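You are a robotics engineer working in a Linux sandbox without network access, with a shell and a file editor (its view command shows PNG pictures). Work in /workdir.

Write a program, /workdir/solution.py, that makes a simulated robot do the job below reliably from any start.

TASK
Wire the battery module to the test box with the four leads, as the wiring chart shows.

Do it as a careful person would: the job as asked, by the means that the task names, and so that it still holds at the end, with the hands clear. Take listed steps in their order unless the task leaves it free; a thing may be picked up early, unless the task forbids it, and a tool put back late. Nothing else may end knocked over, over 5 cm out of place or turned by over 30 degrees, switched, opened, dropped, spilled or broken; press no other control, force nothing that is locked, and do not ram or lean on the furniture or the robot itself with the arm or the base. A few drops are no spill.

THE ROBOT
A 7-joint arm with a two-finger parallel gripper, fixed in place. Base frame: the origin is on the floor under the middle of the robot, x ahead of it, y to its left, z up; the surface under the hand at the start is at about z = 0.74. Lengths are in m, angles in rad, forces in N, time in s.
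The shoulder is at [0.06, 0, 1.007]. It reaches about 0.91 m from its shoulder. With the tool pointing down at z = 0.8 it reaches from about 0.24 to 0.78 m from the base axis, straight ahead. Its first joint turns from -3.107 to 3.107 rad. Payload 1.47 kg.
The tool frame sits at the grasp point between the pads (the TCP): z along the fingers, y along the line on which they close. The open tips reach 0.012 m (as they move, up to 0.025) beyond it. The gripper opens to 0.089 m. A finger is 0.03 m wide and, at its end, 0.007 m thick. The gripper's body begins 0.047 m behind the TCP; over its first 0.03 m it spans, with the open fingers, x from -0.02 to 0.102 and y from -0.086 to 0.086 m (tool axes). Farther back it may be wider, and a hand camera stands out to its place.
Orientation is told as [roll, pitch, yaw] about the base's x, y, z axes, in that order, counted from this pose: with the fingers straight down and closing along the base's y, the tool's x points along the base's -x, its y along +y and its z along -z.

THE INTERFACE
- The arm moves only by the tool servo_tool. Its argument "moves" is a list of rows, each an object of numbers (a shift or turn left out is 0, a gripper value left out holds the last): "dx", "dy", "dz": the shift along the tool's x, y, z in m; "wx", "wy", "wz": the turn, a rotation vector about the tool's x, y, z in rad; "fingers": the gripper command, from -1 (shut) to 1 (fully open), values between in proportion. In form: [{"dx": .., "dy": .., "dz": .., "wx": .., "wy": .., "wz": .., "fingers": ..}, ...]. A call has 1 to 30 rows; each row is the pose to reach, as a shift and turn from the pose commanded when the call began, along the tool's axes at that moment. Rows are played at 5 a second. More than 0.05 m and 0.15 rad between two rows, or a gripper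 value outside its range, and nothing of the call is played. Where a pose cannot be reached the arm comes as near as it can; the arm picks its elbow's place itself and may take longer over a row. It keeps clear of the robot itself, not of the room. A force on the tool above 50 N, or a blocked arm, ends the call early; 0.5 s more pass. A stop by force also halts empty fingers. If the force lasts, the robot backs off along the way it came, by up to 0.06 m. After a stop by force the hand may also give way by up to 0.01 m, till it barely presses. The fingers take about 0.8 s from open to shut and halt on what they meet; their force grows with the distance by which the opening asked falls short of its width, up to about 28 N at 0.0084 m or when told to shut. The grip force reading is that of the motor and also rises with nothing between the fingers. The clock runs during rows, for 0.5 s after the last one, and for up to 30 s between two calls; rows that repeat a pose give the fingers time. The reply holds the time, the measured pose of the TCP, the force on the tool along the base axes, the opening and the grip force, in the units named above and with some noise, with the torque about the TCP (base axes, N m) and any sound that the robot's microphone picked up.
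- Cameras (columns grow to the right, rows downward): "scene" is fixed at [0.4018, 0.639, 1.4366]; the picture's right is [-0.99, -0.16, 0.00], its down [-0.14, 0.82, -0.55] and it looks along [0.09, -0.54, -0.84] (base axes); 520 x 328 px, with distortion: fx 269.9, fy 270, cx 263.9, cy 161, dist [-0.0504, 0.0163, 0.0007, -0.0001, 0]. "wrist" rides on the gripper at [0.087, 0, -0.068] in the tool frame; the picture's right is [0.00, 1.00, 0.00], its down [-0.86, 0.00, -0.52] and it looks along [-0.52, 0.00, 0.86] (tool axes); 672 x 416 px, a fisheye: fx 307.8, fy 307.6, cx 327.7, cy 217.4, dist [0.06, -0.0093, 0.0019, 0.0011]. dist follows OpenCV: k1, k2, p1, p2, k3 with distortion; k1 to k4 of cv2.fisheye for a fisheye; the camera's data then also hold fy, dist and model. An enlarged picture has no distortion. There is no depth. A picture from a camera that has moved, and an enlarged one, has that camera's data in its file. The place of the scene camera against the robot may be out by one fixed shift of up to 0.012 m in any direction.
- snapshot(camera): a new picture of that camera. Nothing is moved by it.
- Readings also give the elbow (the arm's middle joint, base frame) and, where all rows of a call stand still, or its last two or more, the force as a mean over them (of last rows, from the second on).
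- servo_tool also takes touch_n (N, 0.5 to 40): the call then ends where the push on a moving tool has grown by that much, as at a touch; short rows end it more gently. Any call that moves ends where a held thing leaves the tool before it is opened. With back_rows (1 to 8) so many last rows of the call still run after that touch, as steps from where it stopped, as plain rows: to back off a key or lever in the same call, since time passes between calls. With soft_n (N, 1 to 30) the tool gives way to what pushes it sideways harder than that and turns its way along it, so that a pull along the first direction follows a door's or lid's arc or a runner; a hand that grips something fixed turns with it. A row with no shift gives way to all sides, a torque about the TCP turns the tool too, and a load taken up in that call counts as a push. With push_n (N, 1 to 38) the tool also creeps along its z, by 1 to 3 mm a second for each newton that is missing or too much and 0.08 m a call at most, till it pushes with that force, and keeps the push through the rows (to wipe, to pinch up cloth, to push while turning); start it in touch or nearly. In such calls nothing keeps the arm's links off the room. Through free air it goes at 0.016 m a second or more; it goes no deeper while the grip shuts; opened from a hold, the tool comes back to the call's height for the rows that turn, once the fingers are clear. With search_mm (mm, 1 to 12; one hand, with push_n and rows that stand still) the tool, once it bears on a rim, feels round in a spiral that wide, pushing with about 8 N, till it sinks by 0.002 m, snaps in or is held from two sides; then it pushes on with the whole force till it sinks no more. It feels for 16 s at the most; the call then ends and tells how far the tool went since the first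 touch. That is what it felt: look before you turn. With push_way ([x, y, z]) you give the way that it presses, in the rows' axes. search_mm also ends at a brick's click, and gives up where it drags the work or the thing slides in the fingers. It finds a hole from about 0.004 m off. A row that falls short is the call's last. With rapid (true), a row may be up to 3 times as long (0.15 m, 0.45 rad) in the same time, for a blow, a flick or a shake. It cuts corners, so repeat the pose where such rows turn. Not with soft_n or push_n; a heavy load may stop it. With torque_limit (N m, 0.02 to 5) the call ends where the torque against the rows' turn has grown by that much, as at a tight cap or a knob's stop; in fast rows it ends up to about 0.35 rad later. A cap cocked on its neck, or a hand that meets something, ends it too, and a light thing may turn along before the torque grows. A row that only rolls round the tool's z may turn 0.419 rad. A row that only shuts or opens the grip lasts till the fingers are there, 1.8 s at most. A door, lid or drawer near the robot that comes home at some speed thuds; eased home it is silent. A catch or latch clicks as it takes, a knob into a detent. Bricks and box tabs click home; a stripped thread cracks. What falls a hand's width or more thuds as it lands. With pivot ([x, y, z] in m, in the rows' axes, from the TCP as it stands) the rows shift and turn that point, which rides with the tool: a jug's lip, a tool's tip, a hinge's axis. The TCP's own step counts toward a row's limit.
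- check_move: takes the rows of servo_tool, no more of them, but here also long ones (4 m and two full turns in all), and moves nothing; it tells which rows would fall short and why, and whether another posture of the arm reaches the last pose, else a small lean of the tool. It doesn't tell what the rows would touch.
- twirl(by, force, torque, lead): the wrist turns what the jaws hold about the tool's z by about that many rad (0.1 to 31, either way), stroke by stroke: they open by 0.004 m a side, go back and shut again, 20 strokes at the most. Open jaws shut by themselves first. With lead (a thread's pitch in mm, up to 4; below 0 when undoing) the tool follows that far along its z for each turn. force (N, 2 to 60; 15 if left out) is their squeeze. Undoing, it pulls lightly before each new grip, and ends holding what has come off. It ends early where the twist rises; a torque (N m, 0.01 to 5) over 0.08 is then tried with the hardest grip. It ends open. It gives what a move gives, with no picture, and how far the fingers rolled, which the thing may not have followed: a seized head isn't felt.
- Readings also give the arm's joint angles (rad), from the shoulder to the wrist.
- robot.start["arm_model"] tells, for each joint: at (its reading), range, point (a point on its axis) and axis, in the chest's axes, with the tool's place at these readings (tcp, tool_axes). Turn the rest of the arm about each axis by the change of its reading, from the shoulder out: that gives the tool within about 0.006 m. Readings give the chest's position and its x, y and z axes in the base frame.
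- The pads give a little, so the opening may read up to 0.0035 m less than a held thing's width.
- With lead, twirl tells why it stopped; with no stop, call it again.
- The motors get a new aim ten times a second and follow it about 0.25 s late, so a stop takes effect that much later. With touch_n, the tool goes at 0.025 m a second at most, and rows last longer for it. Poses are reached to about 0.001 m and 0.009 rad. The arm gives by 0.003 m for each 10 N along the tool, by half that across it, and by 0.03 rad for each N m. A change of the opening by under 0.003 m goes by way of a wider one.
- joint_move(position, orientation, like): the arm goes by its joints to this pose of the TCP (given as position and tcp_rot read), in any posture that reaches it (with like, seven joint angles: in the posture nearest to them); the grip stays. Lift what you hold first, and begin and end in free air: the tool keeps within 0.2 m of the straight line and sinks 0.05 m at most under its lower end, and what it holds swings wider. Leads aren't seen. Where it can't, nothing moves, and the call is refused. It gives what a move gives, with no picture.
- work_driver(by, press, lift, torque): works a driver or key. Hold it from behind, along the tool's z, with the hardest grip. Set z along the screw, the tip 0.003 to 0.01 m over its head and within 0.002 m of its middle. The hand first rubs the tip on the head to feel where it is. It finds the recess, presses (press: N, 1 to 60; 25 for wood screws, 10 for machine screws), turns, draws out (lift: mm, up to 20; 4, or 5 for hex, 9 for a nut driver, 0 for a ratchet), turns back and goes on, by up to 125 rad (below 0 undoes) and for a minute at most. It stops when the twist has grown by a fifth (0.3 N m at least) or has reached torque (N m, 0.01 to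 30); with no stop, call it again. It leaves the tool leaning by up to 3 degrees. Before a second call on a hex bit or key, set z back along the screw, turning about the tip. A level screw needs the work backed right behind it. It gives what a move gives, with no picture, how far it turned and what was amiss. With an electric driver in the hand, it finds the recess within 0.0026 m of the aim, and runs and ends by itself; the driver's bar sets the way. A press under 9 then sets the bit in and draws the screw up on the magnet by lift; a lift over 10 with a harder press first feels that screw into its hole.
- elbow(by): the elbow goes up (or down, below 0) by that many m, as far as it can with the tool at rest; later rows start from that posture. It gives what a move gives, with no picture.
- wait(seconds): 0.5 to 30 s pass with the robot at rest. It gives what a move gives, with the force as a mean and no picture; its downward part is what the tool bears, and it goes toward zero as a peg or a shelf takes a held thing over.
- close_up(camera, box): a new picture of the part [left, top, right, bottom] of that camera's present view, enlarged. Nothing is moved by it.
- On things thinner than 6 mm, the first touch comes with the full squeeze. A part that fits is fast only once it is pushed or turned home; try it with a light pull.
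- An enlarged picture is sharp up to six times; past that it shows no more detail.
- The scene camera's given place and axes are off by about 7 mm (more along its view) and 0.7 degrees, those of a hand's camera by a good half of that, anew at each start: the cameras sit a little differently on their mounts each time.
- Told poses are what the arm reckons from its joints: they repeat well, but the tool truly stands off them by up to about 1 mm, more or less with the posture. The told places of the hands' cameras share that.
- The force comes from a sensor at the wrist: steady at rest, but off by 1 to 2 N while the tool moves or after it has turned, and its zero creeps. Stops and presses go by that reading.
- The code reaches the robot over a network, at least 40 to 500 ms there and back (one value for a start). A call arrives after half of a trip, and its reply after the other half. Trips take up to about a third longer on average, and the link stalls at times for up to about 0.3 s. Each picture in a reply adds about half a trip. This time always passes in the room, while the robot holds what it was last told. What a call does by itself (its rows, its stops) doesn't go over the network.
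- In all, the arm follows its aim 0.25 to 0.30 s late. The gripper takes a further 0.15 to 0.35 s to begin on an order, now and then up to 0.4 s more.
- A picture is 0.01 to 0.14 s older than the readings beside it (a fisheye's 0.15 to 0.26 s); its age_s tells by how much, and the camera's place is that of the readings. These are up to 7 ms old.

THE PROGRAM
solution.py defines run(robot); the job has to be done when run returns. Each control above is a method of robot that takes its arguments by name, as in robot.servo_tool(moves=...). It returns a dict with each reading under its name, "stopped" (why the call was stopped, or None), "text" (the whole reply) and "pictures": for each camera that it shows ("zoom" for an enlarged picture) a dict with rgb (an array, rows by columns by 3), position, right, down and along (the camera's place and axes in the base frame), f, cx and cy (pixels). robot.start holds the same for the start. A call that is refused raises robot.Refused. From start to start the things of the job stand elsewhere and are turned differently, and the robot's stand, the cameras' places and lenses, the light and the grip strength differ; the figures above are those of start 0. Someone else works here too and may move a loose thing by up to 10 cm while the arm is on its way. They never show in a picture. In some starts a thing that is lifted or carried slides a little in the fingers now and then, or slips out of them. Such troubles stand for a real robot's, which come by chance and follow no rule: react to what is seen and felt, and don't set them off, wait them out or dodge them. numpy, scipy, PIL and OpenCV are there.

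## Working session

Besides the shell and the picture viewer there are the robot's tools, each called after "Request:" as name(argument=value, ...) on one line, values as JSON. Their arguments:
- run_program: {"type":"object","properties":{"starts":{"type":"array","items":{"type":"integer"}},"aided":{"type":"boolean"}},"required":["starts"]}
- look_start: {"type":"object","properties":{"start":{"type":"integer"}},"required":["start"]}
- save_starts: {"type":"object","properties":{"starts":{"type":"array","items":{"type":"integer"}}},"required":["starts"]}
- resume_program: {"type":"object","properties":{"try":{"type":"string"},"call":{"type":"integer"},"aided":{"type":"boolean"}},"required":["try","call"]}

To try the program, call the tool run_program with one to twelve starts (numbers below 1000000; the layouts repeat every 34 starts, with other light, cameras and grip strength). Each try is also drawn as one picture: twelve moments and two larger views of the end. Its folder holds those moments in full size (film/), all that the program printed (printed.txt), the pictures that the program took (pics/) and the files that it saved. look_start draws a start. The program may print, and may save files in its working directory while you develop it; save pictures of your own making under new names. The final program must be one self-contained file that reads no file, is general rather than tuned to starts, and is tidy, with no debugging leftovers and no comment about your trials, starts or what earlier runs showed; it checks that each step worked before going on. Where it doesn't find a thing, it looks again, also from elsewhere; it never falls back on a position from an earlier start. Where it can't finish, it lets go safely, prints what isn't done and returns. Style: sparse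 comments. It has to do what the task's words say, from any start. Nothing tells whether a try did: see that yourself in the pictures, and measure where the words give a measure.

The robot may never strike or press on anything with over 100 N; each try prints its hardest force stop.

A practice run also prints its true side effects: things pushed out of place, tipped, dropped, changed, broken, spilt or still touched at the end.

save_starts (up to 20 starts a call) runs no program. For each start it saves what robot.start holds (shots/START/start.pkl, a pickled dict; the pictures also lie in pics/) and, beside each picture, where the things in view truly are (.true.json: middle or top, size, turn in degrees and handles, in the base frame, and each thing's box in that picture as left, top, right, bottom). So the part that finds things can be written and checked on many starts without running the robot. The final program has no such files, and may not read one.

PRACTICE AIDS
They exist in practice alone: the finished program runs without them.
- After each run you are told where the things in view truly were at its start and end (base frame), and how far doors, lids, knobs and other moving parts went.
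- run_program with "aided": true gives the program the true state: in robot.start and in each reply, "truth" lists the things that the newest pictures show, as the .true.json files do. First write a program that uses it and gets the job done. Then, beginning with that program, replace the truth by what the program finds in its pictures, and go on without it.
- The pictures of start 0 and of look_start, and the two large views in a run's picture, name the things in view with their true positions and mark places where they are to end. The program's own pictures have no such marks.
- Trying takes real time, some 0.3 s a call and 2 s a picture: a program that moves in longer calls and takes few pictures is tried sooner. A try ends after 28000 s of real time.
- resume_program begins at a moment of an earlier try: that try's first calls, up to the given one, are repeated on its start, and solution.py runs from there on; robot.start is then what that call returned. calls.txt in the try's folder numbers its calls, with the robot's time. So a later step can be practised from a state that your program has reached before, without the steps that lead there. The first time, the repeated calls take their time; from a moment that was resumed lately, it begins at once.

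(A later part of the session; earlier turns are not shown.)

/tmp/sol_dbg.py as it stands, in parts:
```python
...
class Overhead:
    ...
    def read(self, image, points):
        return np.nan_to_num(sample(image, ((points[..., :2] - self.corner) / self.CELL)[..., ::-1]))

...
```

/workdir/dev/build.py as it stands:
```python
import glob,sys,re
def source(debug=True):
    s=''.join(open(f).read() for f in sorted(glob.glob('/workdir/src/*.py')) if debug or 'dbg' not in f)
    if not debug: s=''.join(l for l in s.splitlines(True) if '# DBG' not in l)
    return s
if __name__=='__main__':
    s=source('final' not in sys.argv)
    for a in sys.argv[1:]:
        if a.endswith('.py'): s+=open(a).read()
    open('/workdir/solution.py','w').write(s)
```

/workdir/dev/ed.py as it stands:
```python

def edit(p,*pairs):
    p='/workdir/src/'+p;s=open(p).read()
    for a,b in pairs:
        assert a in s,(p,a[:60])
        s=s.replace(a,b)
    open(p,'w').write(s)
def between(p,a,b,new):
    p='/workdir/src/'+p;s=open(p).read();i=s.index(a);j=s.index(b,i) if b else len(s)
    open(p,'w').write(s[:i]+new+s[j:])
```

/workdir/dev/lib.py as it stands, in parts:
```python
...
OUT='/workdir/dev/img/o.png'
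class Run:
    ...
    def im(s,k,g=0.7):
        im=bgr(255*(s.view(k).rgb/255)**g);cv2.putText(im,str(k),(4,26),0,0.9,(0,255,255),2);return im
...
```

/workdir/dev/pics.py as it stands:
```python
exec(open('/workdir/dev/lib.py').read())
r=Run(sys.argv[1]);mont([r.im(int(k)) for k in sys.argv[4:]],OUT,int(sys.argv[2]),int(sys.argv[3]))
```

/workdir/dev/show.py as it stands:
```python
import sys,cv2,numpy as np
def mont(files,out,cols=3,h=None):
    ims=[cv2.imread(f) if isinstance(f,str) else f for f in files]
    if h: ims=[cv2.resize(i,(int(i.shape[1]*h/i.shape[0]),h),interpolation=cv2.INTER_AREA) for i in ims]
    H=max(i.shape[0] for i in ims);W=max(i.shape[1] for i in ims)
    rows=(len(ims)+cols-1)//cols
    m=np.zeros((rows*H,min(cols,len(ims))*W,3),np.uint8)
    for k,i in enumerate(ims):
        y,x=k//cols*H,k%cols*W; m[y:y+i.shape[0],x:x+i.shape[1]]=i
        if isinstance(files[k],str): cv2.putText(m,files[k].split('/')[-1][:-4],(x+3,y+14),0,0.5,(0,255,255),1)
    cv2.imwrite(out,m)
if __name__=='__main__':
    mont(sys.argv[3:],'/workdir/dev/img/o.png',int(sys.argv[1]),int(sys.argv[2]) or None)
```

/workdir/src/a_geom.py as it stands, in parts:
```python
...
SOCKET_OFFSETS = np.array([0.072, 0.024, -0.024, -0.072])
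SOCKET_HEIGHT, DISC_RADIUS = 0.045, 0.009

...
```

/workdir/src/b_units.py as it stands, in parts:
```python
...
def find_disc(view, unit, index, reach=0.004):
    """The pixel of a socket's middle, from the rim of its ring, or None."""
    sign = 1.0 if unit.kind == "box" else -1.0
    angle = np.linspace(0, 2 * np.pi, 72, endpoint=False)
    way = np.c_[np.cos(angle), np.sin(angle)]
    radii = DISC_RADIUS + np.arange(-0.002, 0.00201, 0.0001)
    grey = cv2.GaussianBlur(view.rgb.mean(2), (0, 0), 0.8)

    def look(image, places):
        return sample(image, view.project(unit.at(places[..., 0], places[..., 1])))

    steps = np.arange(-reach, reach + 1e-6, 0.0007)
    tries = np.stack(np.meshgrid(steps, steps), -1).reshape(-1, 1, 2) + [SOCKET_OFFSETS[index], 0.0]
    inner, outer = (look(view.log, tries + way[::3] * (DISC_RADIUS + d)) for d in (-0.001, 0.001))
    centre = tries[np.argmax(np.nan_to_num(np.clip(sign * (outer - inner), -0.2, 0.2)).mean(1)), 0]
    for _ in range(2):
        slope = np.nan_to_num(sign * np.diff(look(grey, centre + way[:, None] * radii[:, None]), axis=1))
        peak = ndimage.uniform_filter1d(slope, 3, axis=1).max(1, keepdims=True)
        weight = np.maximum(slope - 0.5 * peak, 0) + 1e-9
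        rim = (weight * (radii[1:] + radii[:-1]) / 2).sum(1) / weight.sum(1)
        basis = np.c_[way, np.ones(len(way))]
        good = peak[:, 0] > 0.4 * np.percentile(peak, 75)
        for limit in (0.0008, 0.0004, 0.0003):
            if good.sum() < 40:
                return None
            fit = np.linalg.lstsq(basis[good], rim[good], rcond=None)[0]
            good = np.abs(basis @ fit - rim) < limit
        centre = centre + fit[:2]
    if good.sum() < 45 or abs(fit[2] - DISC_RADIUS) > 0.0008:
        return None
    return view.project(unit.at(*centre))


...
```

View /workdir/dev/img/o.png

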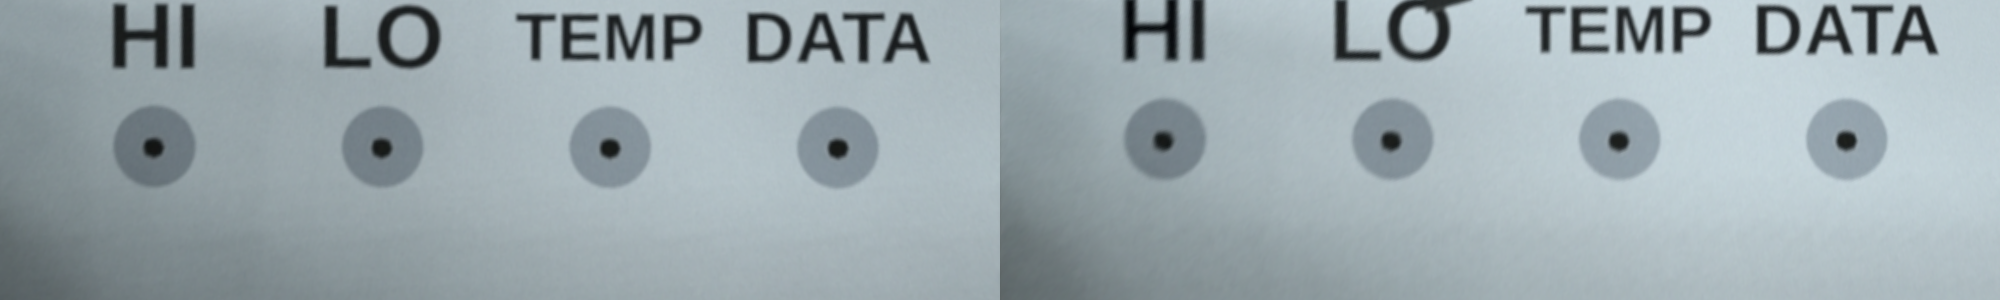

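```bash
cd /workdir && python3 - <<'E'
exec(open('/workdir/dev/ed.py').read())
edit('a_geom.py',('0.045, 0.009','0.045, 0.0087'))
edit('b_units.py',('np.arange(-0.002, 0.00201, 0.0001)','np.arange(-0.0024, 0.00241, 0.0001)'),('for d in (-0.001, 0.001))','for d in (-0.0014, 0.0014))'),('abs(fit[2] - DISC_RADIUS) > 0.0008','abs(fit[2] - DISC_RADIUS) > 0.0014'))
E
cat > dev/log.sh <<'E'
#!/bin/bash
# usage: log.sh RUNGLOB [pattern-to-drop]
for d in /workdir/runs/$1*; do echo "== $d"; awk '/^  \./{t=$2;next} /^PIC/{p=$2;next} {print "#"p,int(t)"s",$0}' $d/log.txt | grep -v " order \| chart \| unit \| wiring \| hole \[-\?0\. \| s in \[${2:+\|$2}" | sed 's/np.float64//g; s/ 0\.7465\]/]/g; s/3\.141592653589793/pi/g; s/\([0-9]\.[0-9]\{4\}\)[0-9]*/\1/g; s/0\.\([0-9]\)/.\1/g; s/ free [^(N]*/ /; s/, /,/g; s/held \([a-z]*\) \[[^]]*\]/held \1/; s/  */ /g' | cut -c1-${W:-170}; done
E
dev/log.sh 014_start42 " scan\| in \[\| trace "
```

```text
== /workdir/runs/014_start42
#8 42s mount [-.0003 -.0013 -.0059 .002 .0007 .0032] .0001 24 ('module',array([.5111,.0105,.7844]),(-7.0)) ('box',array([ .5698,-.2786, .7979]),(-113.1))
#11 60s CHOICE black module [.4863 .2042] (.0,.18,.0,.008,.024,.0) .474 True
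#12 73s grasp [.4869 .2046] -4.513 ((.0,.18,.0,.008,.024,.0),.47,True)
#13 111s held black .0129 change [-.0011 .0016 -.0002 .0121 -.0067 .0001] .8313 [.83]
#13 124s pushed {'search_mm': 5} [-.0016 -.001 -.0018] True
#13 131s CHOICE black box [.4835 .1606] (.0,.08,-.3,.008,.017,.0) 1.563 True
#14 144s grasp [.4999 .1474] 23.8 None
#14 144s TROUBLE there is no room to take the black plug
#19 175s FETCH black end [.4999 .1474] pinch [.3857 -.0409 .7425] 1.286 (.0,.0,.0,.0,.024,.0) 4.532 slack .7445 .3304 goal [.3871 -.0265]
#25 242s FETCH black end [.502 .1421] pinch [.3829 .0409 .7427] .576 (.0,.0,.0,.0,.024,.0) 4.036 slack .6084 .2346 goal [.3254 -.2661]
#25 268s TROUBLE the black cable was missed
#30 290s FETCH black end [.4941 .1525] pinch [.3815 -.0213 .7425] -1.879 (pi,.15,.0,.0,.024,.0) 3.172 slack .5087 .3107 goal [.3871 -.0265]
#36 361s FETCH black end [.4964 .1523] pinch [.3763 -.0611 .7426] -1.262 (.0,.0,.0,.0,.024,.0) 4.431 slack .7382 .3673 goal [.3871 -.0265]
#37 401s CHOICE red module [.5869 .2644] (.0,.18,.0,.008,.024,.0) .0800 True
#38 415s grasp [.5853 .2637] 28.61 ((.0,.18,.0,.008,.024,.0),.14,True)
#39 450s held red .0129 change [.0001 .0013 -.0004 .04 -.0427 .0013] .9643 [.96]
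#39 459s pushed {} [-.0012 -.0004 .0009] True
#39 466s CHOICE red box [.5642 .3023] (.0,.18,.0,.008,.024,.0) .249 True
#40 480s grasp [.5614 .3024] 4.3 ((.0,.18,.0,.008,.024,.0),.22,True)
#41 497s grasp [.5616 .3021] 4.55 ((.0,.18,.0,.008,.024,.0),.22,True)
#42 540s held red .0129 change [-.0012 .0012 -.0002 -.0092 -.0178 -.0039] .9268 [.93]
#42 549s pushed {} [-.0011 .0001 .0004] True
#42 557s CHOICE blue box [.5685 -.5928] (.0,.08,-.3,.004,.024,.0) .8167 True
#43 570s grasp [.5668 -.5924] 34.24 ((.0,.08,-.3,.004,.02,-.002),1.23,True)
#44 604s held blue .0129 change [-.0007 .0021 -.0008 .2011 -.018 -.0035] .7294 [.73,.77,.65,.8,.62]
#44 615s pushed {} [.0011 .0001 .0015] False
#44 617s pushed {} [-.0044 .0001 .0005] True
#48 648s FETCH blue end [.5918 -.6289] pinch [.5385 -.5902 .743] -.6049 (.0,.15,.0,.0,.024,.0) .8128 slack .1073 .0989 goal [.3843 -.4165]
#49 702s CHOICE blue module [.4315 -.4533] (.0,.18,.0,.008,.024,.0) .0222 True
#50 710s grasp [.4271 -.4495 .7545] -33.36 ((.0,.18,.0,.004,.024,.0),.4399,True)
#51 743s held blue .0131 change [-.0003 .0012 -.0019 .015 .1235 -.001] .7654 [.77]
#51 754s pushed {'search_mm': 5} [.0029 -.0005 -.0028] True
#51 760s CHOICE yellow box [.6072 -.4793] (.0,.18,.0,.008,.02,-.002) .1622 True
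#52 772s grasp [.6077 -.4793] -1.92 ((.0,.18,.0,.008,.02,-.002),.17,True)
#53 806s held yellow .0129 change [-.0006 .0015 -.0001 -.0207 -.0363 -.0015] .9518 [.95]
#53 815s pushed {} [-.0026 -.0001 .001] True
#57 845s FETCH yellow end [.5903 -.4322] pinch [.4248 -.3785 .7425] -.4047 (pi,-.3,.0,.0,.024,.0) 1.379 slack .1899 .2099 goal [.3245 -.3861]
#63 915s FETCH yellow end [.5523 -.4185] pinch [.4134 -.3539 .7427] -.7015 (pi,-.15,.0,.0,.024,.0) 1.101 slack .1375 .1575 goal [.3569 -.0563]
#64 968s CHOICE yellow module [.3619 -.2271] (.0,.18,.0,.008,.024,.0) .4238 True
#65 979s grasp [.3635 -.2259 .7497] -108.5 ((.0,.18,.0,.008,.024,.0),.4,True)
#66 1013s held yellow .0129 change [-.0007 .0014 -.0012 -.0389 .1228 -.0078] .7778 [.78]
#66 1025s pushed {'search_mm': 5} [-.0026 -.0004 -.0017] True
#70 1052s FETCH black end [.4927 .1583] pinch [.3811 -.0096 .7426] .6543 (.0,.3,.0,.0,.024,.0) 2.229 slack .2045 .2245 goal [.3856 -.2365]
#77 1134s FETCH black end [.494 .1588] pinch [.3832 -.0475 .7425] 1.167 (.0,.3,.0,.0,.024,.0) 4.871 slack .5597 .3514 goal [.3867 -.0865]
#77 1170s TROUBLE the black cable was missed
#82 1194s FETCH black end [.4919 .1591] pinch [.4045 -.102 .7438] -2.075 (pi,.15,.0,.0,.024,.0) 5.725 slack .8305 .4131 goal [.3867 -.0865]
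#82 1226s TROUBLE the black cable was missed
#87 1251s FETCH black end [.4917 .1597] pinch [.3877 -.0536 .7438] -.4956 (.0,.0,.0,.0,.024,.0) 6.262 slack .7244 .3559 goal [.3867 -.0865]
#94 1333s FETCH black end [.4913 .1599] pinch [.3945 -.0813 .7425] -1.99 (pi,.3,.0,.0,.024,.0) 6.092 slack .7078 .3898 goal [.3867 -.0865]
#94 1363s TROUBLE the black cable was missed
#99 1388s FETCH black end [.4912 .1598] pinch [.3939 -.0743 .7432] -.512 (.0,.3,.0,.0,.024,.0) 5.684 slack .7217 .3803 goal [.3867 -.0865]
#106 1472s FETCH black end [.493 .1604] pinch [.3822 -.0435 .7425] -2.271 (pi,.15,.0,.0,.024,.0) 5.648 slack .5858 .3481 goal [.3867 -.0865]
#106 1502s TROUBLE the black cable was missed
#111 1526s FETCH black end [.491 .1604] pinch [.4096 -.1128 .749] -1.632 (.0,-.3,.0,.0,.024,.0) 5.611 slack .7779 .4275 goal [.3867 -.0865]
#111 1556s TROUBLE the black cable was missed
#116 1580s FETCH black end [.4932 .1596] pinch [.4229 -.1285 .7425] -1.522 (.0,-.3,.0,.0,.024,.0) 6.817 slack 1 .4448 goal [.3867 -.0865]
#123 1666s FETCH black end [.4926 .161] pinch [.3803 -.0046 .7432] .7731 (.0,.3,.0,.0,.024,.0) 5.304 slack .5378 .3001 goal [.386 -.1765]
#130 1748s FETCH black end [.4912 .1619] pinch [.3794 -.0564 .7425] -.8125 (.0,.15,.0,.0,.024,.0) 7.84 slack .8611 .3679 goal [.3867 -.0865]
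#135 1815s FETCH black end [.4904 .1626] pinch [.3844 -.006 .7453] .5643 (.0,.3,.0,.0,.024,.0) 6.04 slack .5978 .2987 goal [.386 -.1765]
#142 1896s FETCH black end [.4906 .1652] pinch [.3723 -.0245 .7429] 1.4 (.0,.15,.0,.0,.024,.0) 6.1 slack .813 .3353 goal [.3867 -.0865]
#142 1925s TROUBLE the black cable was missed
#147 1951s FETCH black end [.4883 .165] pinch [.3888 -.0002 .7425] -2.71 (.0,-.3,.0,.0,.024,.0) 5.394 slack .5714 .2894 goal [.3563 -.1463]
#154 2038s FETCH black end [.4116 .1101] pinch [.3657 -.0762 .7456] 1.344 (.0,.0,.0,.0,.024,.0) 3.78 slack .3913 .2878 goal [.3856 -.2365]
```

```bash
cd /workdir && python3 dev/t_trace.py 014_start42 black:16:19 black:67:70 && cp dev/img/o.png dev/img/o1.png && python3 dev/pics.py 014_start42 4 330 14 16 17 18 19 153 154 155
```

```text
black:16:19 228 27 1.7s
black:67:70 280 32 1.6s
```

View /workdir/dev/img/o1.png

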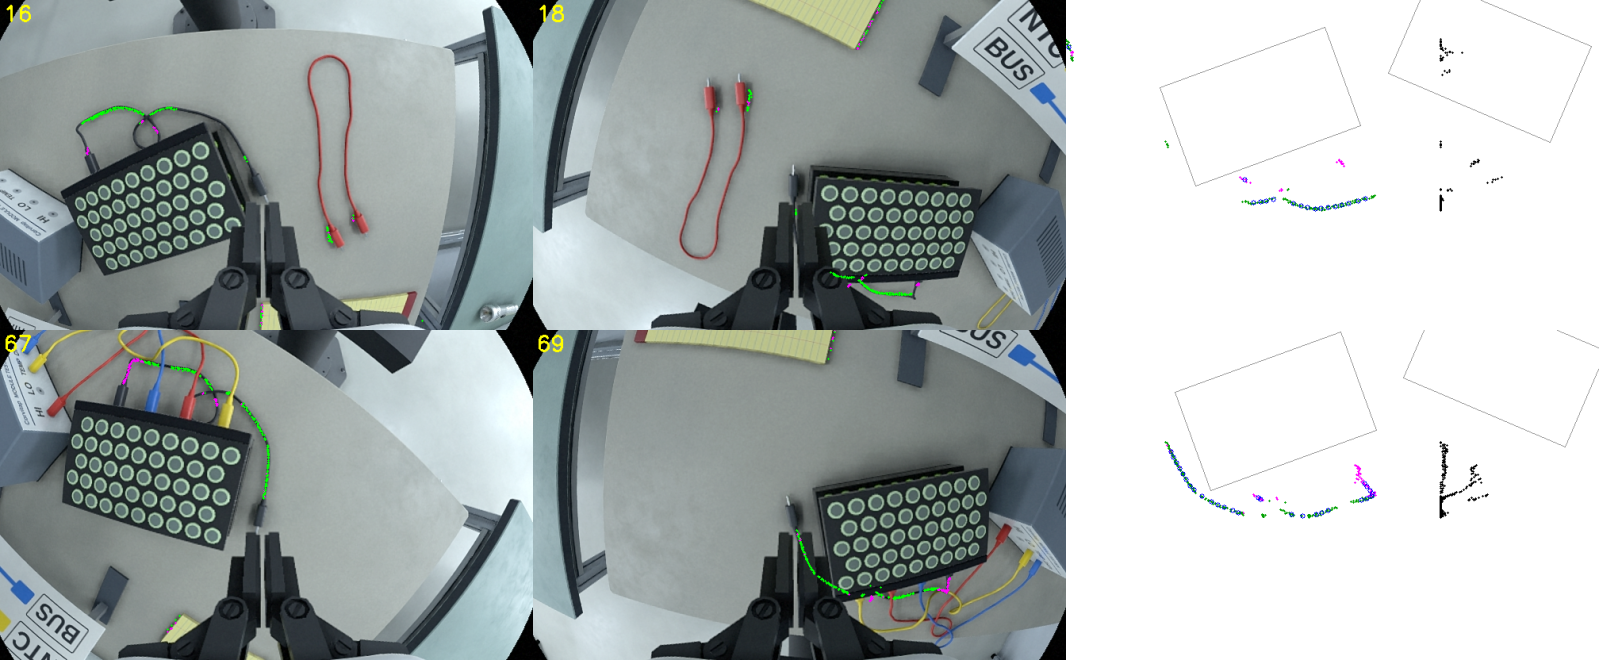

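View /workdir/dev/img/o.png

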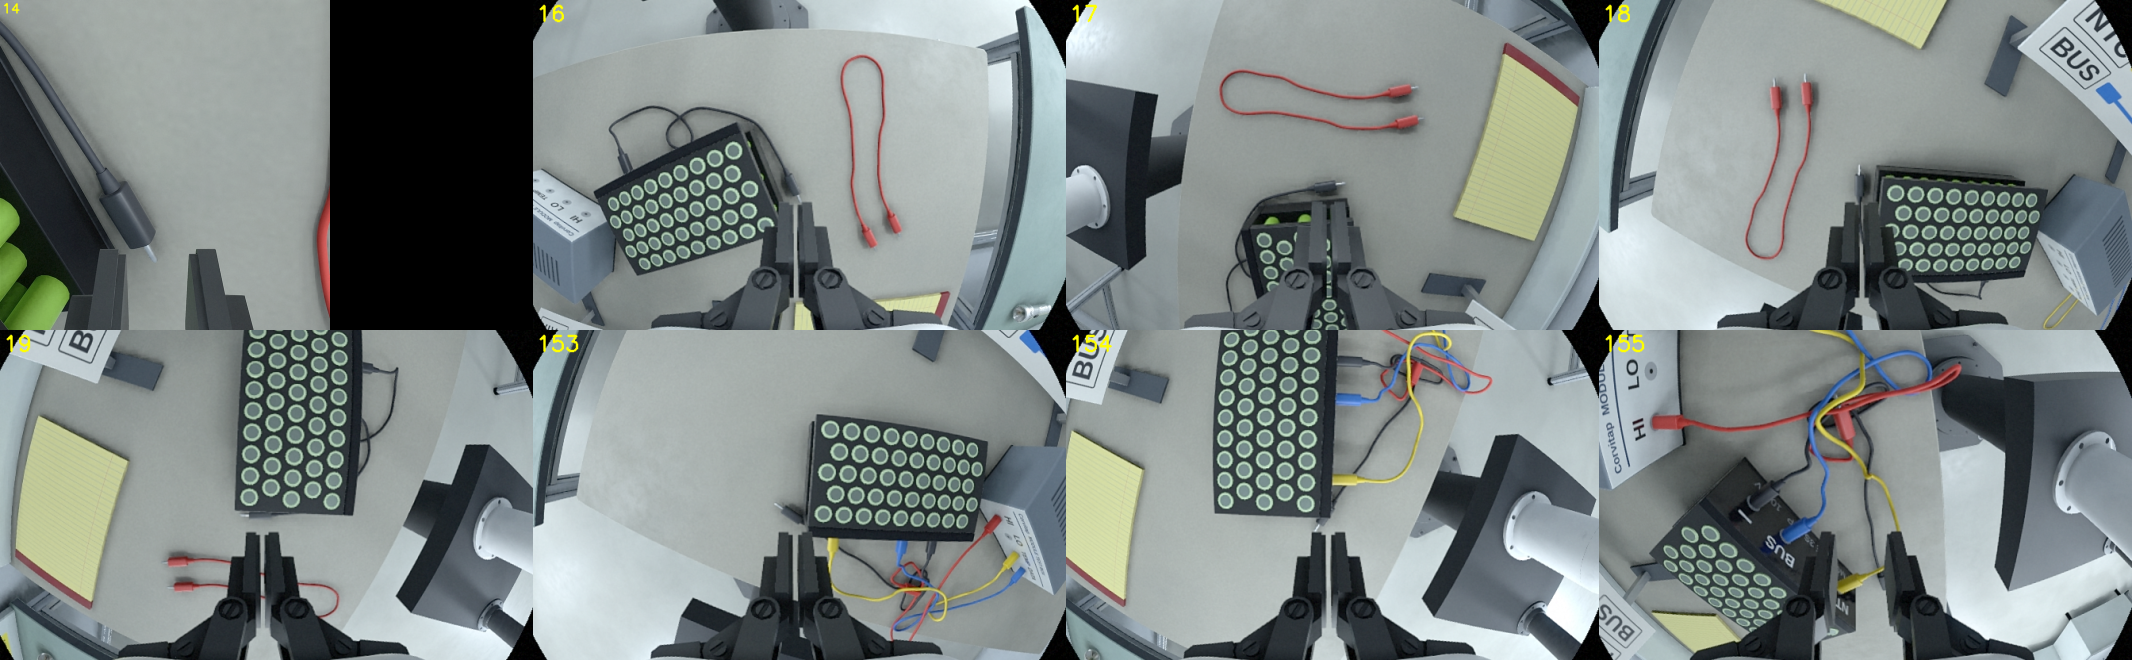

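```bash
cd /workdir && dev/log.sh 014_start48 " scan\| in \[\| trace \| pushed {} .*True\| held \| hole " | cut -c1-150
```

```text
== /workdir/runs/014_start48
#8 35s mount [-.0027 .003 .0019 -.0028 -.001 -.0013] .0001 22 ('module',array([.6285,.2083,.7838]),(-82.2)) ('box',array([ .694 ,-.0716, .7971]),(-96.
#11 50s CHOICE black module [.6304 .4284] (.0,.18,.0,.008,.024,.0) .0451 True
#12 59s grasp [.6304 .4282] -1.02 ((.0,.18,.0,.008,.024,.0),.05,True)
#13 97s pushed {} [.0056 .0006 .0027] False
#13 99s pushed {} [.0028 .0004 .0042] False
#13 101s TROUBLE the arm fell short
#15 115s panel module [-.001 -.0015 0.] .971
#15 115s CHOICE black module [.6299 .3843] (.0,.18,.0,.008,.02,.002) .3206 True
#16 123s grasp [.5811 .3768] 39.85 ((.0,-.06,-.15,.008,.02,.002),.84,True)
#17 132s grasp [.5806 .3768] 39.96 ((.0,-.06,-.15,.008,.02,.002),.84,True)
#22 193s FETCH black end [.5268 .1124] pinch [.4902 .0973 .7431] .0236 (.0,.0,.0,.0,.024,.0) .3882 slack .0631 .0596 goal [.425 .0139]
#23 231s CHOICE black box [.4898 -.0005] (.0,.18,.0,.008,.024,.0) .118 True
#24 238s grasp [.4922 -.0005] -21.53 ((.0,.18,.0,.008,.024,.0),.12,True)
#25 271s CHOICE red module [.7133 .4535] (.0,.08,.3,.004,.024,.0) .8167 True
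#26 284s grasp [.7179 .4569] -35.22 ((.0,.08,.3,.004,.024,.0),.82,True)
#26 300s TROUBLE the red plug was missed
#27 300s CHOICE red module [.7176 .4546] (.0,.08,.3,.004,.024,.0) .8167 True
#28 312s grasp [.7164 .4533] -36.04 ((.0,.08,.3,.004,.024,.0),.82,True)
#28 329s TROUBLE the red plug was missed
#33 351s FETCH red end [.7423 .4917] pinch [.6725 .4921 .7426] .1566 (.0,.3,.0,.0,.024,.0) 1.446 slack .1399 .1049 goal [.4821 .3145]
#33 404s TROUBLE the red cable was missed
#38 426s FETCH red end [.7423 .4917] pinch [.6514 .5055 .7425] .1479 (.0,.3,.0,.0,.024,.0) 1.577 slack .1645 .1379 goal [.4824 .2845]
#38 479s TROUBLE the red cable was missed
#43 501s FETCH red end [.7423 .4917] pinch [.6338 .52 .7425] .0047 (.0,.3,.0,.0,.024,.0) 1.714 slack .1873 .1683 goal [.4827 .2545]
#43 554s TROUBLE the red cable was missed
#48 579s FETCH blue end [.8053 -.3926] pinch [.705 -.3931 .7425] .0095 (.0,.15,.0,.0,.024,.0) .7559 slack .0814 .1015 goal [.4881 -.3155]
#48 621s TROUBLE the blue cable was missed
#49 621s CHOICE blue box [.8046 -.3488] (.0,.5,.0,-.002,.024,.0) 1.648 False
#50 635s grasp [.8032 -.3475] .5308 ((.0,.5,.0,-.002,.024,.0),1.72,False)
#50 649s lay (array([ .6086,-.3743, .7465 ]),(.0485),(1.9727))
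#51 668s CHOICE blue box [.6085 -.3727] (.0,.18,.0,.008,.024,.0) .0408 True
#52 679s grasp [.6098 -.3717] -.7616 ((.0,.18,.0,.008,.024,.0),.18,True)
#57 737s FETCH blue end [.8031 -.391] pinch [.7573 -.3758 .7425] -.3287 (.0,.3,.0,.0,.024,.0) .679 slack .0306 .0506 goal [.5184 -.3452]
#58 790s CHOICE blue module [.5548 -.3636] (.0,.18,.0,.008,.024,.0) .3942 True
#59 808s grasp [.5573 -.3634] -24.91 ((.0,.18,.0,.008,.024,.0),.83,True)
#60 861s CHOICE yellow box [.5962 -.2645] (.0,.18,.0,.008,.024,.0) .1363 True
#61 875s grasp [.5973 -.2637] 18.58 ((.0,.18,.0,.008,.024,.0),.14,True)
#62 906s pushed {} [.0022 .0003 .0015] False
#62 914s CHOICE yellow module [.6114 -.3052] (.0,.18,.0,.008,.024,.0) .4913 True
#63 924s grasp [.6114 -.3047] -8.153 ((.0,.18,.0,.008,.024,.0),.58,True)
#64 934s grasp [.6114 -.3042] -8.491 ((.0,.08,.0,.008,.024,.0),.57,True)
#65 954s grasp [.6134 -.3046] -8.489 ((.0,.08,.0,.008,.024,.0),.57,True)
#70 1037s FETCH red end [.7423 .4917] pinch [.5105 .6063 .7427] 1.329 (.0,.15,.0,.0,.024,.0) 1.745 slack .2671 .2871 goal [.4533 .1942]
#72 1118s CHOICE red module [.6413 .4098] (.0,.08,-.15,.008,.024,.0) .5126 True
#73 1127s grasp [.6431 .4107] 4.51 ((.0,.08,-.15,.008,.024,.0),.51,True)
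#79 1191s FETCH red end [.5546 .3494] pinch [.4928 .2146 .7797] -.0240 (.0,.0,.0,.0,.024,.0) 1.879 slack .2868 .2278 goal [.4544 .0742]
#84 1247s FETCH red end [.5535 .3443] pinch [.4781 .2133 .7458] 1.075 (pi,-.15,.0,.0,.024,.0) 1.571 slack .1848 .2048 goal [.4541 .1042]
#90 1305s FETCH red end [.5416 .3321] pinch [.4608 .223 .7888] -.1344 (.0,.0,.0,.0,.024,.0) 1.235 slack .1784 .1984 goal [.4252 -.0161]
#95 1364s FETCH red end [.5382 .3276] pinch [.4345 .2221 .783] -.1831 (.0,.0,.0,.0,.024,.0) 1.711 slack .2529 .2286 goal [.485 .0145]
#100 1424s FETCH red end [.5376 .3279] pinch [.4553 .1909 .7436] 1.013 (.0,.0,.0,.0,.024,.0) 1.975 slack .2786 .2397 goal [.455 .0142]
#106 1485s FETCH red end [.5367 .3274] pinch [.5009 .2693 .7447] .3402 (.0,.3,.0,.0,.024,.0) 2.226 slack .0487 .0687 goal [.4855 -.0455]
#111 1541s FETCH red end [.5378 .3315] pinch [.4283 .1686 .7425] .1332 (.0,.0,.0,.0,.024,.0) 1.204 slack .2006 .2206 goal [.425 .0139]
#116 1599s FETCH red end [.5329 .3295] pinch [.4092 .1559 .7427] .3985 (pi,.0,.0,.0,.024,.0) 1.427 slack .2331 .2531 goal [.4847 .0445]
#123 1672s FETCH red end [.5168 .2984] pinch [.4643 .1707 .7763] 1.01 (.0,.0,.0,.0,.024,.0) 1.873 slack .2474 .2119 goal [.4552 -.0158]
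#129 1734s FETCH red end [.5166 .2984] pinch [.4446 .1513 .7711] .5946 (.0,.0,.0,.0,.024,.0) 2.238 slack .3444 .2483 goal [.4852 -.0155]
#136 1801s FETCH red end [.517 .2986] pinch [.4292 .1426 .7432] -.2547 (.0,.0,.0,.0,.024,.0) 1.954 slack .3111 .2687 goal [.4533 .1942]
#141 1863s FETCH red end [.5286 .3215] pinch [.4784 .2359 .7433] .873 (.0,.3,.0,.0,.024,.0) .9218 slack .0798 .0998 goal [.4858 -.0755]
```

```bash
cd /workdir && dev/log.sh 014_start50 " scan\| in \[\| trace \| pushed {} .*True\| held \| hole " | cut -c1-150 | sed -n '14,60p'
```

```text
#22 353s grasp [.6507 -.4907] -17.17 ((.0,.18,.0,.008,.024,.0),.04,True)
#23 397s CHOICE blue module [.6646 -.4488] (.0,.18,.0,.008,.024,.0) .0222 True
#24 405s grasp [.6591 -.4276] -3.71 ((.0,.18,.0,.008,.024,.0),.24,True)
#25 459s pushed {'search_mm': 5} [-.0015 -.0004 -.0016] True
#25 465s CHOICE yellow box [.671 -.3935] (.0,.18,.0,.008,.02,-.002) .3024 True
#26 476s TROUBLE the yellow plug is not where it was seen
#31 503s FETCH yellow end [.6082 -.3589] pinch [.4806 -.2745 .7429] -.1963 (.0,.3,.0,.0,.024,.0) 2 slack .1935 .2135 goal [.4253 -.5618]
#31 533s TROUBLE the yellow cable was missed
#36 554s FETCH yellow end [.6082 -.3589] pinch [.442 -.2054 .7663] -.8237 (.0,.0,.0,.0,.024,.0) 2.822 slack .4387 .3406 goal [.5164 .2781]
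#37 599s CHOICE yellow box [.4727 -.3129] (pi,.28,.0,.008,.024,.0) 1.43 False
#38 612s TROUBLE the yellow plug is not where it was seen
#39 618s CHOICE yellow box [.4731 -.3023] (pi,.38,.0,.008,.024,.0) 1.53 False
#40 629s TROUBLE the yellow plug is not where it was seen
#45 656s CHOICE yellow box [.472 -.3065] (pi,.38,.0,.008,.024,.0) 1.53 False
#46 673s TROUBLE the yellow plug is not where it was seen
#51 701s CHOICE yellow box [.4719 -.3069] (pi,.38,.0,.008,.024,.0) 1.53 False
#52 718s TROUBLE the yellow plug is not where it was seen
#57 745s CHOICE yellow box [.4721 -.3066] (pi,.38,.0,.008,.024,.0) 1.53 False
#58 762s TROUBLE the yellow plug is not where it was seen
#63 789s CHOICE yellow box [.4717 -.3067] (pi,.38,.0,.008,.024,.0) 1.53 False
#64 806s TROUBLE the yellow plug is not where it was seen
#69 833s CHOICE yellow box [.4719 -.3065] (pi,.38,.0,.008,.024,.0) 1.53 False
#70 850s TROUBLE the yellow plug is not where it was seen
#75 877s CHOICE yellow box [.4718 -.3067] (pi,.38,.0,.008,.024,.0) 1.53 False
#76 894s TROUBLE the yellow plug is not where it was seen
#81 922s CHOICE yellow box [.4717 -.3065] (pi,.38,.0,.008,.024,.0) 1.53 False
#82 939s TROUBLE the yellow plug is not where it was seen
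#87 966s CHOICE yellow box [.472 -.3064] (pi,.38,.0,.008,.024,.0) 1.53 False
#88 983s TROUBLE the yellow plug is not where it was seen
#93 1010s CHOICE yellow box [.472 -.3063] (pi,.38,.0,.008,.024,.0) 1.53 False
#94 1027s TROUBLE the yellow plug is not where it was seen
```

```bash
cd /workdir && python3 - <<'E'
exec(open('/workdir/dev/lib.py').read())
a=Run('014_start48');b=Run('014_start50')
mont([a.im(k) for k in (13,14,26,27,33,79,141,142)]+[b.im(k) for k in (27,37,38,39,46)],OUT,5,300)
E
awk '/^PIC 13/,/^PIC 15/' runs/014_start48/log.txt | cut -c1-175 | head -14; awk '/^PIC 26/,/^PIC 27/' runs/014_start48/log.txt | cut -c1-150; awk '/^PIC 33/,/^PIC 34/' runs/014_start48/log.txt | cut -c1-150
```

```text
PIC 13
held black [-0.0088 -0. 0.0239] 0.0129 change [-0.0004 0.0003 -0. -0.0141 0.035 -0.0174] 0.7711 [0.77]
hole [-0. 0.0005 -0.0006] tip 0
  . 91.8 [0.5248 0.1222 0.8055] [-0.007, -0.216, 0.152] F [-0.2, 0.0, -0.3] w 0.0129 q [-0.068 -0.052 0.33 -2.979]   
  . 92.9 [0.5275 0.1212 0.806] [0.002, -0.215, 0.157] F [0.0, 0.0, -0.3] w 0.0129 q [-0.054 -0.024 0.333 -3.018]   
  . 95.5 [0.5389 0.1229 0.8045] [0.004, -0.206, 0.155] F [0.5, 0.2, -2.2] w 0.0129 q [-0.045 -0.017 0.358 -3.025] stopped in row 10: the force on the tool changed by as much a
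in [0.007 0.0005 0.0012] False
  . 97.4 [0.5403 0.123 0.803] [-0.004, -0.195, 0.155] F [-15.4, -3.1, 2.7] w 0.0129 q [-0.051 -0.031 0.375 -3.009]   
pushed {} [0.0056 0.0006 0.0027] False
  . 99.3 [0.5431 0.1235 0.8015] [-0.005, -0.183, 0.154] F [-23.7, -5.4, 4.6] w 0.0129 q [-0.047 -0.03 0.394 -3.011]   
pushed {} [0.0028 0.0004 0.0042] False
  . 101.2 [0.5403 0.1233 0.8111] [-0.002, -0.232, 0.152] F [7.9, -0.3, -2.9] w 0.0129 q [-0.051 -0.045 0.337 -2.993]   
TROUBLE the arm fell short
  . 102.8 [0.5145 0.1189 0.8096] [-0.002, -0.217, 0.156] F [0.0, 0.0, 0.0] w 0.0129 q [-0.047 -0.052 0.328 -2.99]   
PIC 26
scan red[0.718 0.457] -35 t4.8 q1.00; red[0.743 0.493] -36 t4.8 q1.00;
grasp [0.7179 0.4569 0.7465] -35.22 free 0.7461 [-0.0059 -0.0005 1.] 1 ((0.0, 0.08, 0.3, 0.004, 0.024, 0.0), 0.82, True)
  . 287.3 [0.6924 0.4407 0.8389] [0.304, -0.079, -0.639] F [-0.1, -0.2, -0.3] w 0.0235 q [0.066 -0.037 0.852 -1.902]   
  . 290.4 [0.7037 0.4503 0.7897] [0.304, -0.079, -0.639] F [0.0, -0.1, 0.2] w 0.0235 q [0.068 -0.044 0.853 -1.901]   
  . 292.9 [0.7087 0.4532 0.7725] [0.304, -0.079, -0.639] F [0.1, 0.1, -0.1] w 0.0235 q [0.068 -0.045 0.885 -1.902]   
  . 294.9 [0.7095 0.4535 0.7759] [0.307, -0.078, -0.639] F [0.0, -0.4, 4.0] w 0 q [0.07 -0.045 0.887 -1.904]   
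  . 295.8 [0.7087 0.4536 0.7758] [0.305, -0.079, -0.639] F [0.3, -0.5, 2.7] w 0 q [0.068 -0.045 0.885 -1.902]   
  . 297.9 [0.7087 0.4537 0.7735] [0.305, -0.079, -0.639] F [0.2, 0.1, -0.1] w 0.026 q [0.068 -0.045 0.881 -1.902]   
  . 299.1 [0.7041 0.4495 0.7927] [0.305, -0.079, -0.639] F [0.0, 0.0, 0.1] w 0.026 q [0.072 -0.047 0.853 -1.901]   
  . 300.8 [0.6771 0.428 0.8997] [0.304, -0.079, -0.639] F [0.0, 0.1, 0.2] w 0.026 q [0.04 -0.003 0.895 -1.916]   
TROUBLE the red plug was missed
PIC 27
PIC 33
scan red[0.744 0.492] -33 t4.6 q0.91; red[0.723 0.46 ] -32 t4.4 q0.81;
trace red 4 66
FETCH red end [0.7423 0.4917 0.7465] pinch [0.6725 0.4921 0.7426] 0.1566 (0.0, 0.3, 0.0, 0.0, 0.024, 0.0) 1.446 slack 0.1399 0.1049 goal [0.4821 0.314
  . 386.9 [0.6249 0.4843 0.9032] [0.0, -0.3, 0.153] F [0.4, -0.3, 0.4] w 0.002 q [0.017 -0.211 1.019 -2.454]   
  . 388.3 [0.6237 0.4843 0.9029] [0.0, -0.3, 0.162] F [0.4, -0.2, 0.3] w 0.0241 q [0.019 -0.213 1.012 -2.459]   
  . 394.2 [0.6596 0.4902 0.7883] [0.002, -0.3, 0.162] F [0.0, 0.0, 0.3] w 0.0241 q [0.026 -0.223 0.939 -2.473]   
  . 396.8 [0.665 0.4914 0.7701] [0.002, -0.3, 0.162] F [0.6, -0.1, 0.9] w 0.0241 q [0.028 -0.222 0.956 -2.482] stopped in row 10: the force on the too
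  . 398.6 [0.6649 0.4913 0.7694] [0.001, -0.3, 0.161] F [-0.1, 0.4, 0.3] w 0 q [0.028 -0.222 0.955 -2.482]   
  . 399.5 [0.6649 0.4913 0.7694] [0.001, -0.3, 0.162] F [-0.1, 0.2, 0.4] w 0 q [0.028 -0.223 0.955 -2.482]   
  . 401.6 [0.6651 0.4912 0.7699] [0.001, -0.3, 0.162] F [0.4, -0.5, 1.3] w 0.0255 q [0.028 -0.223 0.955 -2.482]   
  . 402.8 [0.6585 0.4901 0.7882] [0.001, -0.3, 0.162] F [-0.1, 0.2, -0.1] w 0.026 q [0.03 -0.229 0.934 -2.47]   
  . 404.5 [0.625 0.4847 0.9004] [0.001, -0.3, 0.162] F [0.0, 0.0, 0.0] w 0.026 q [0.054 -0.243 1.012 -2.447]   
TROUBLE the red cable was missed
PIC 34
```

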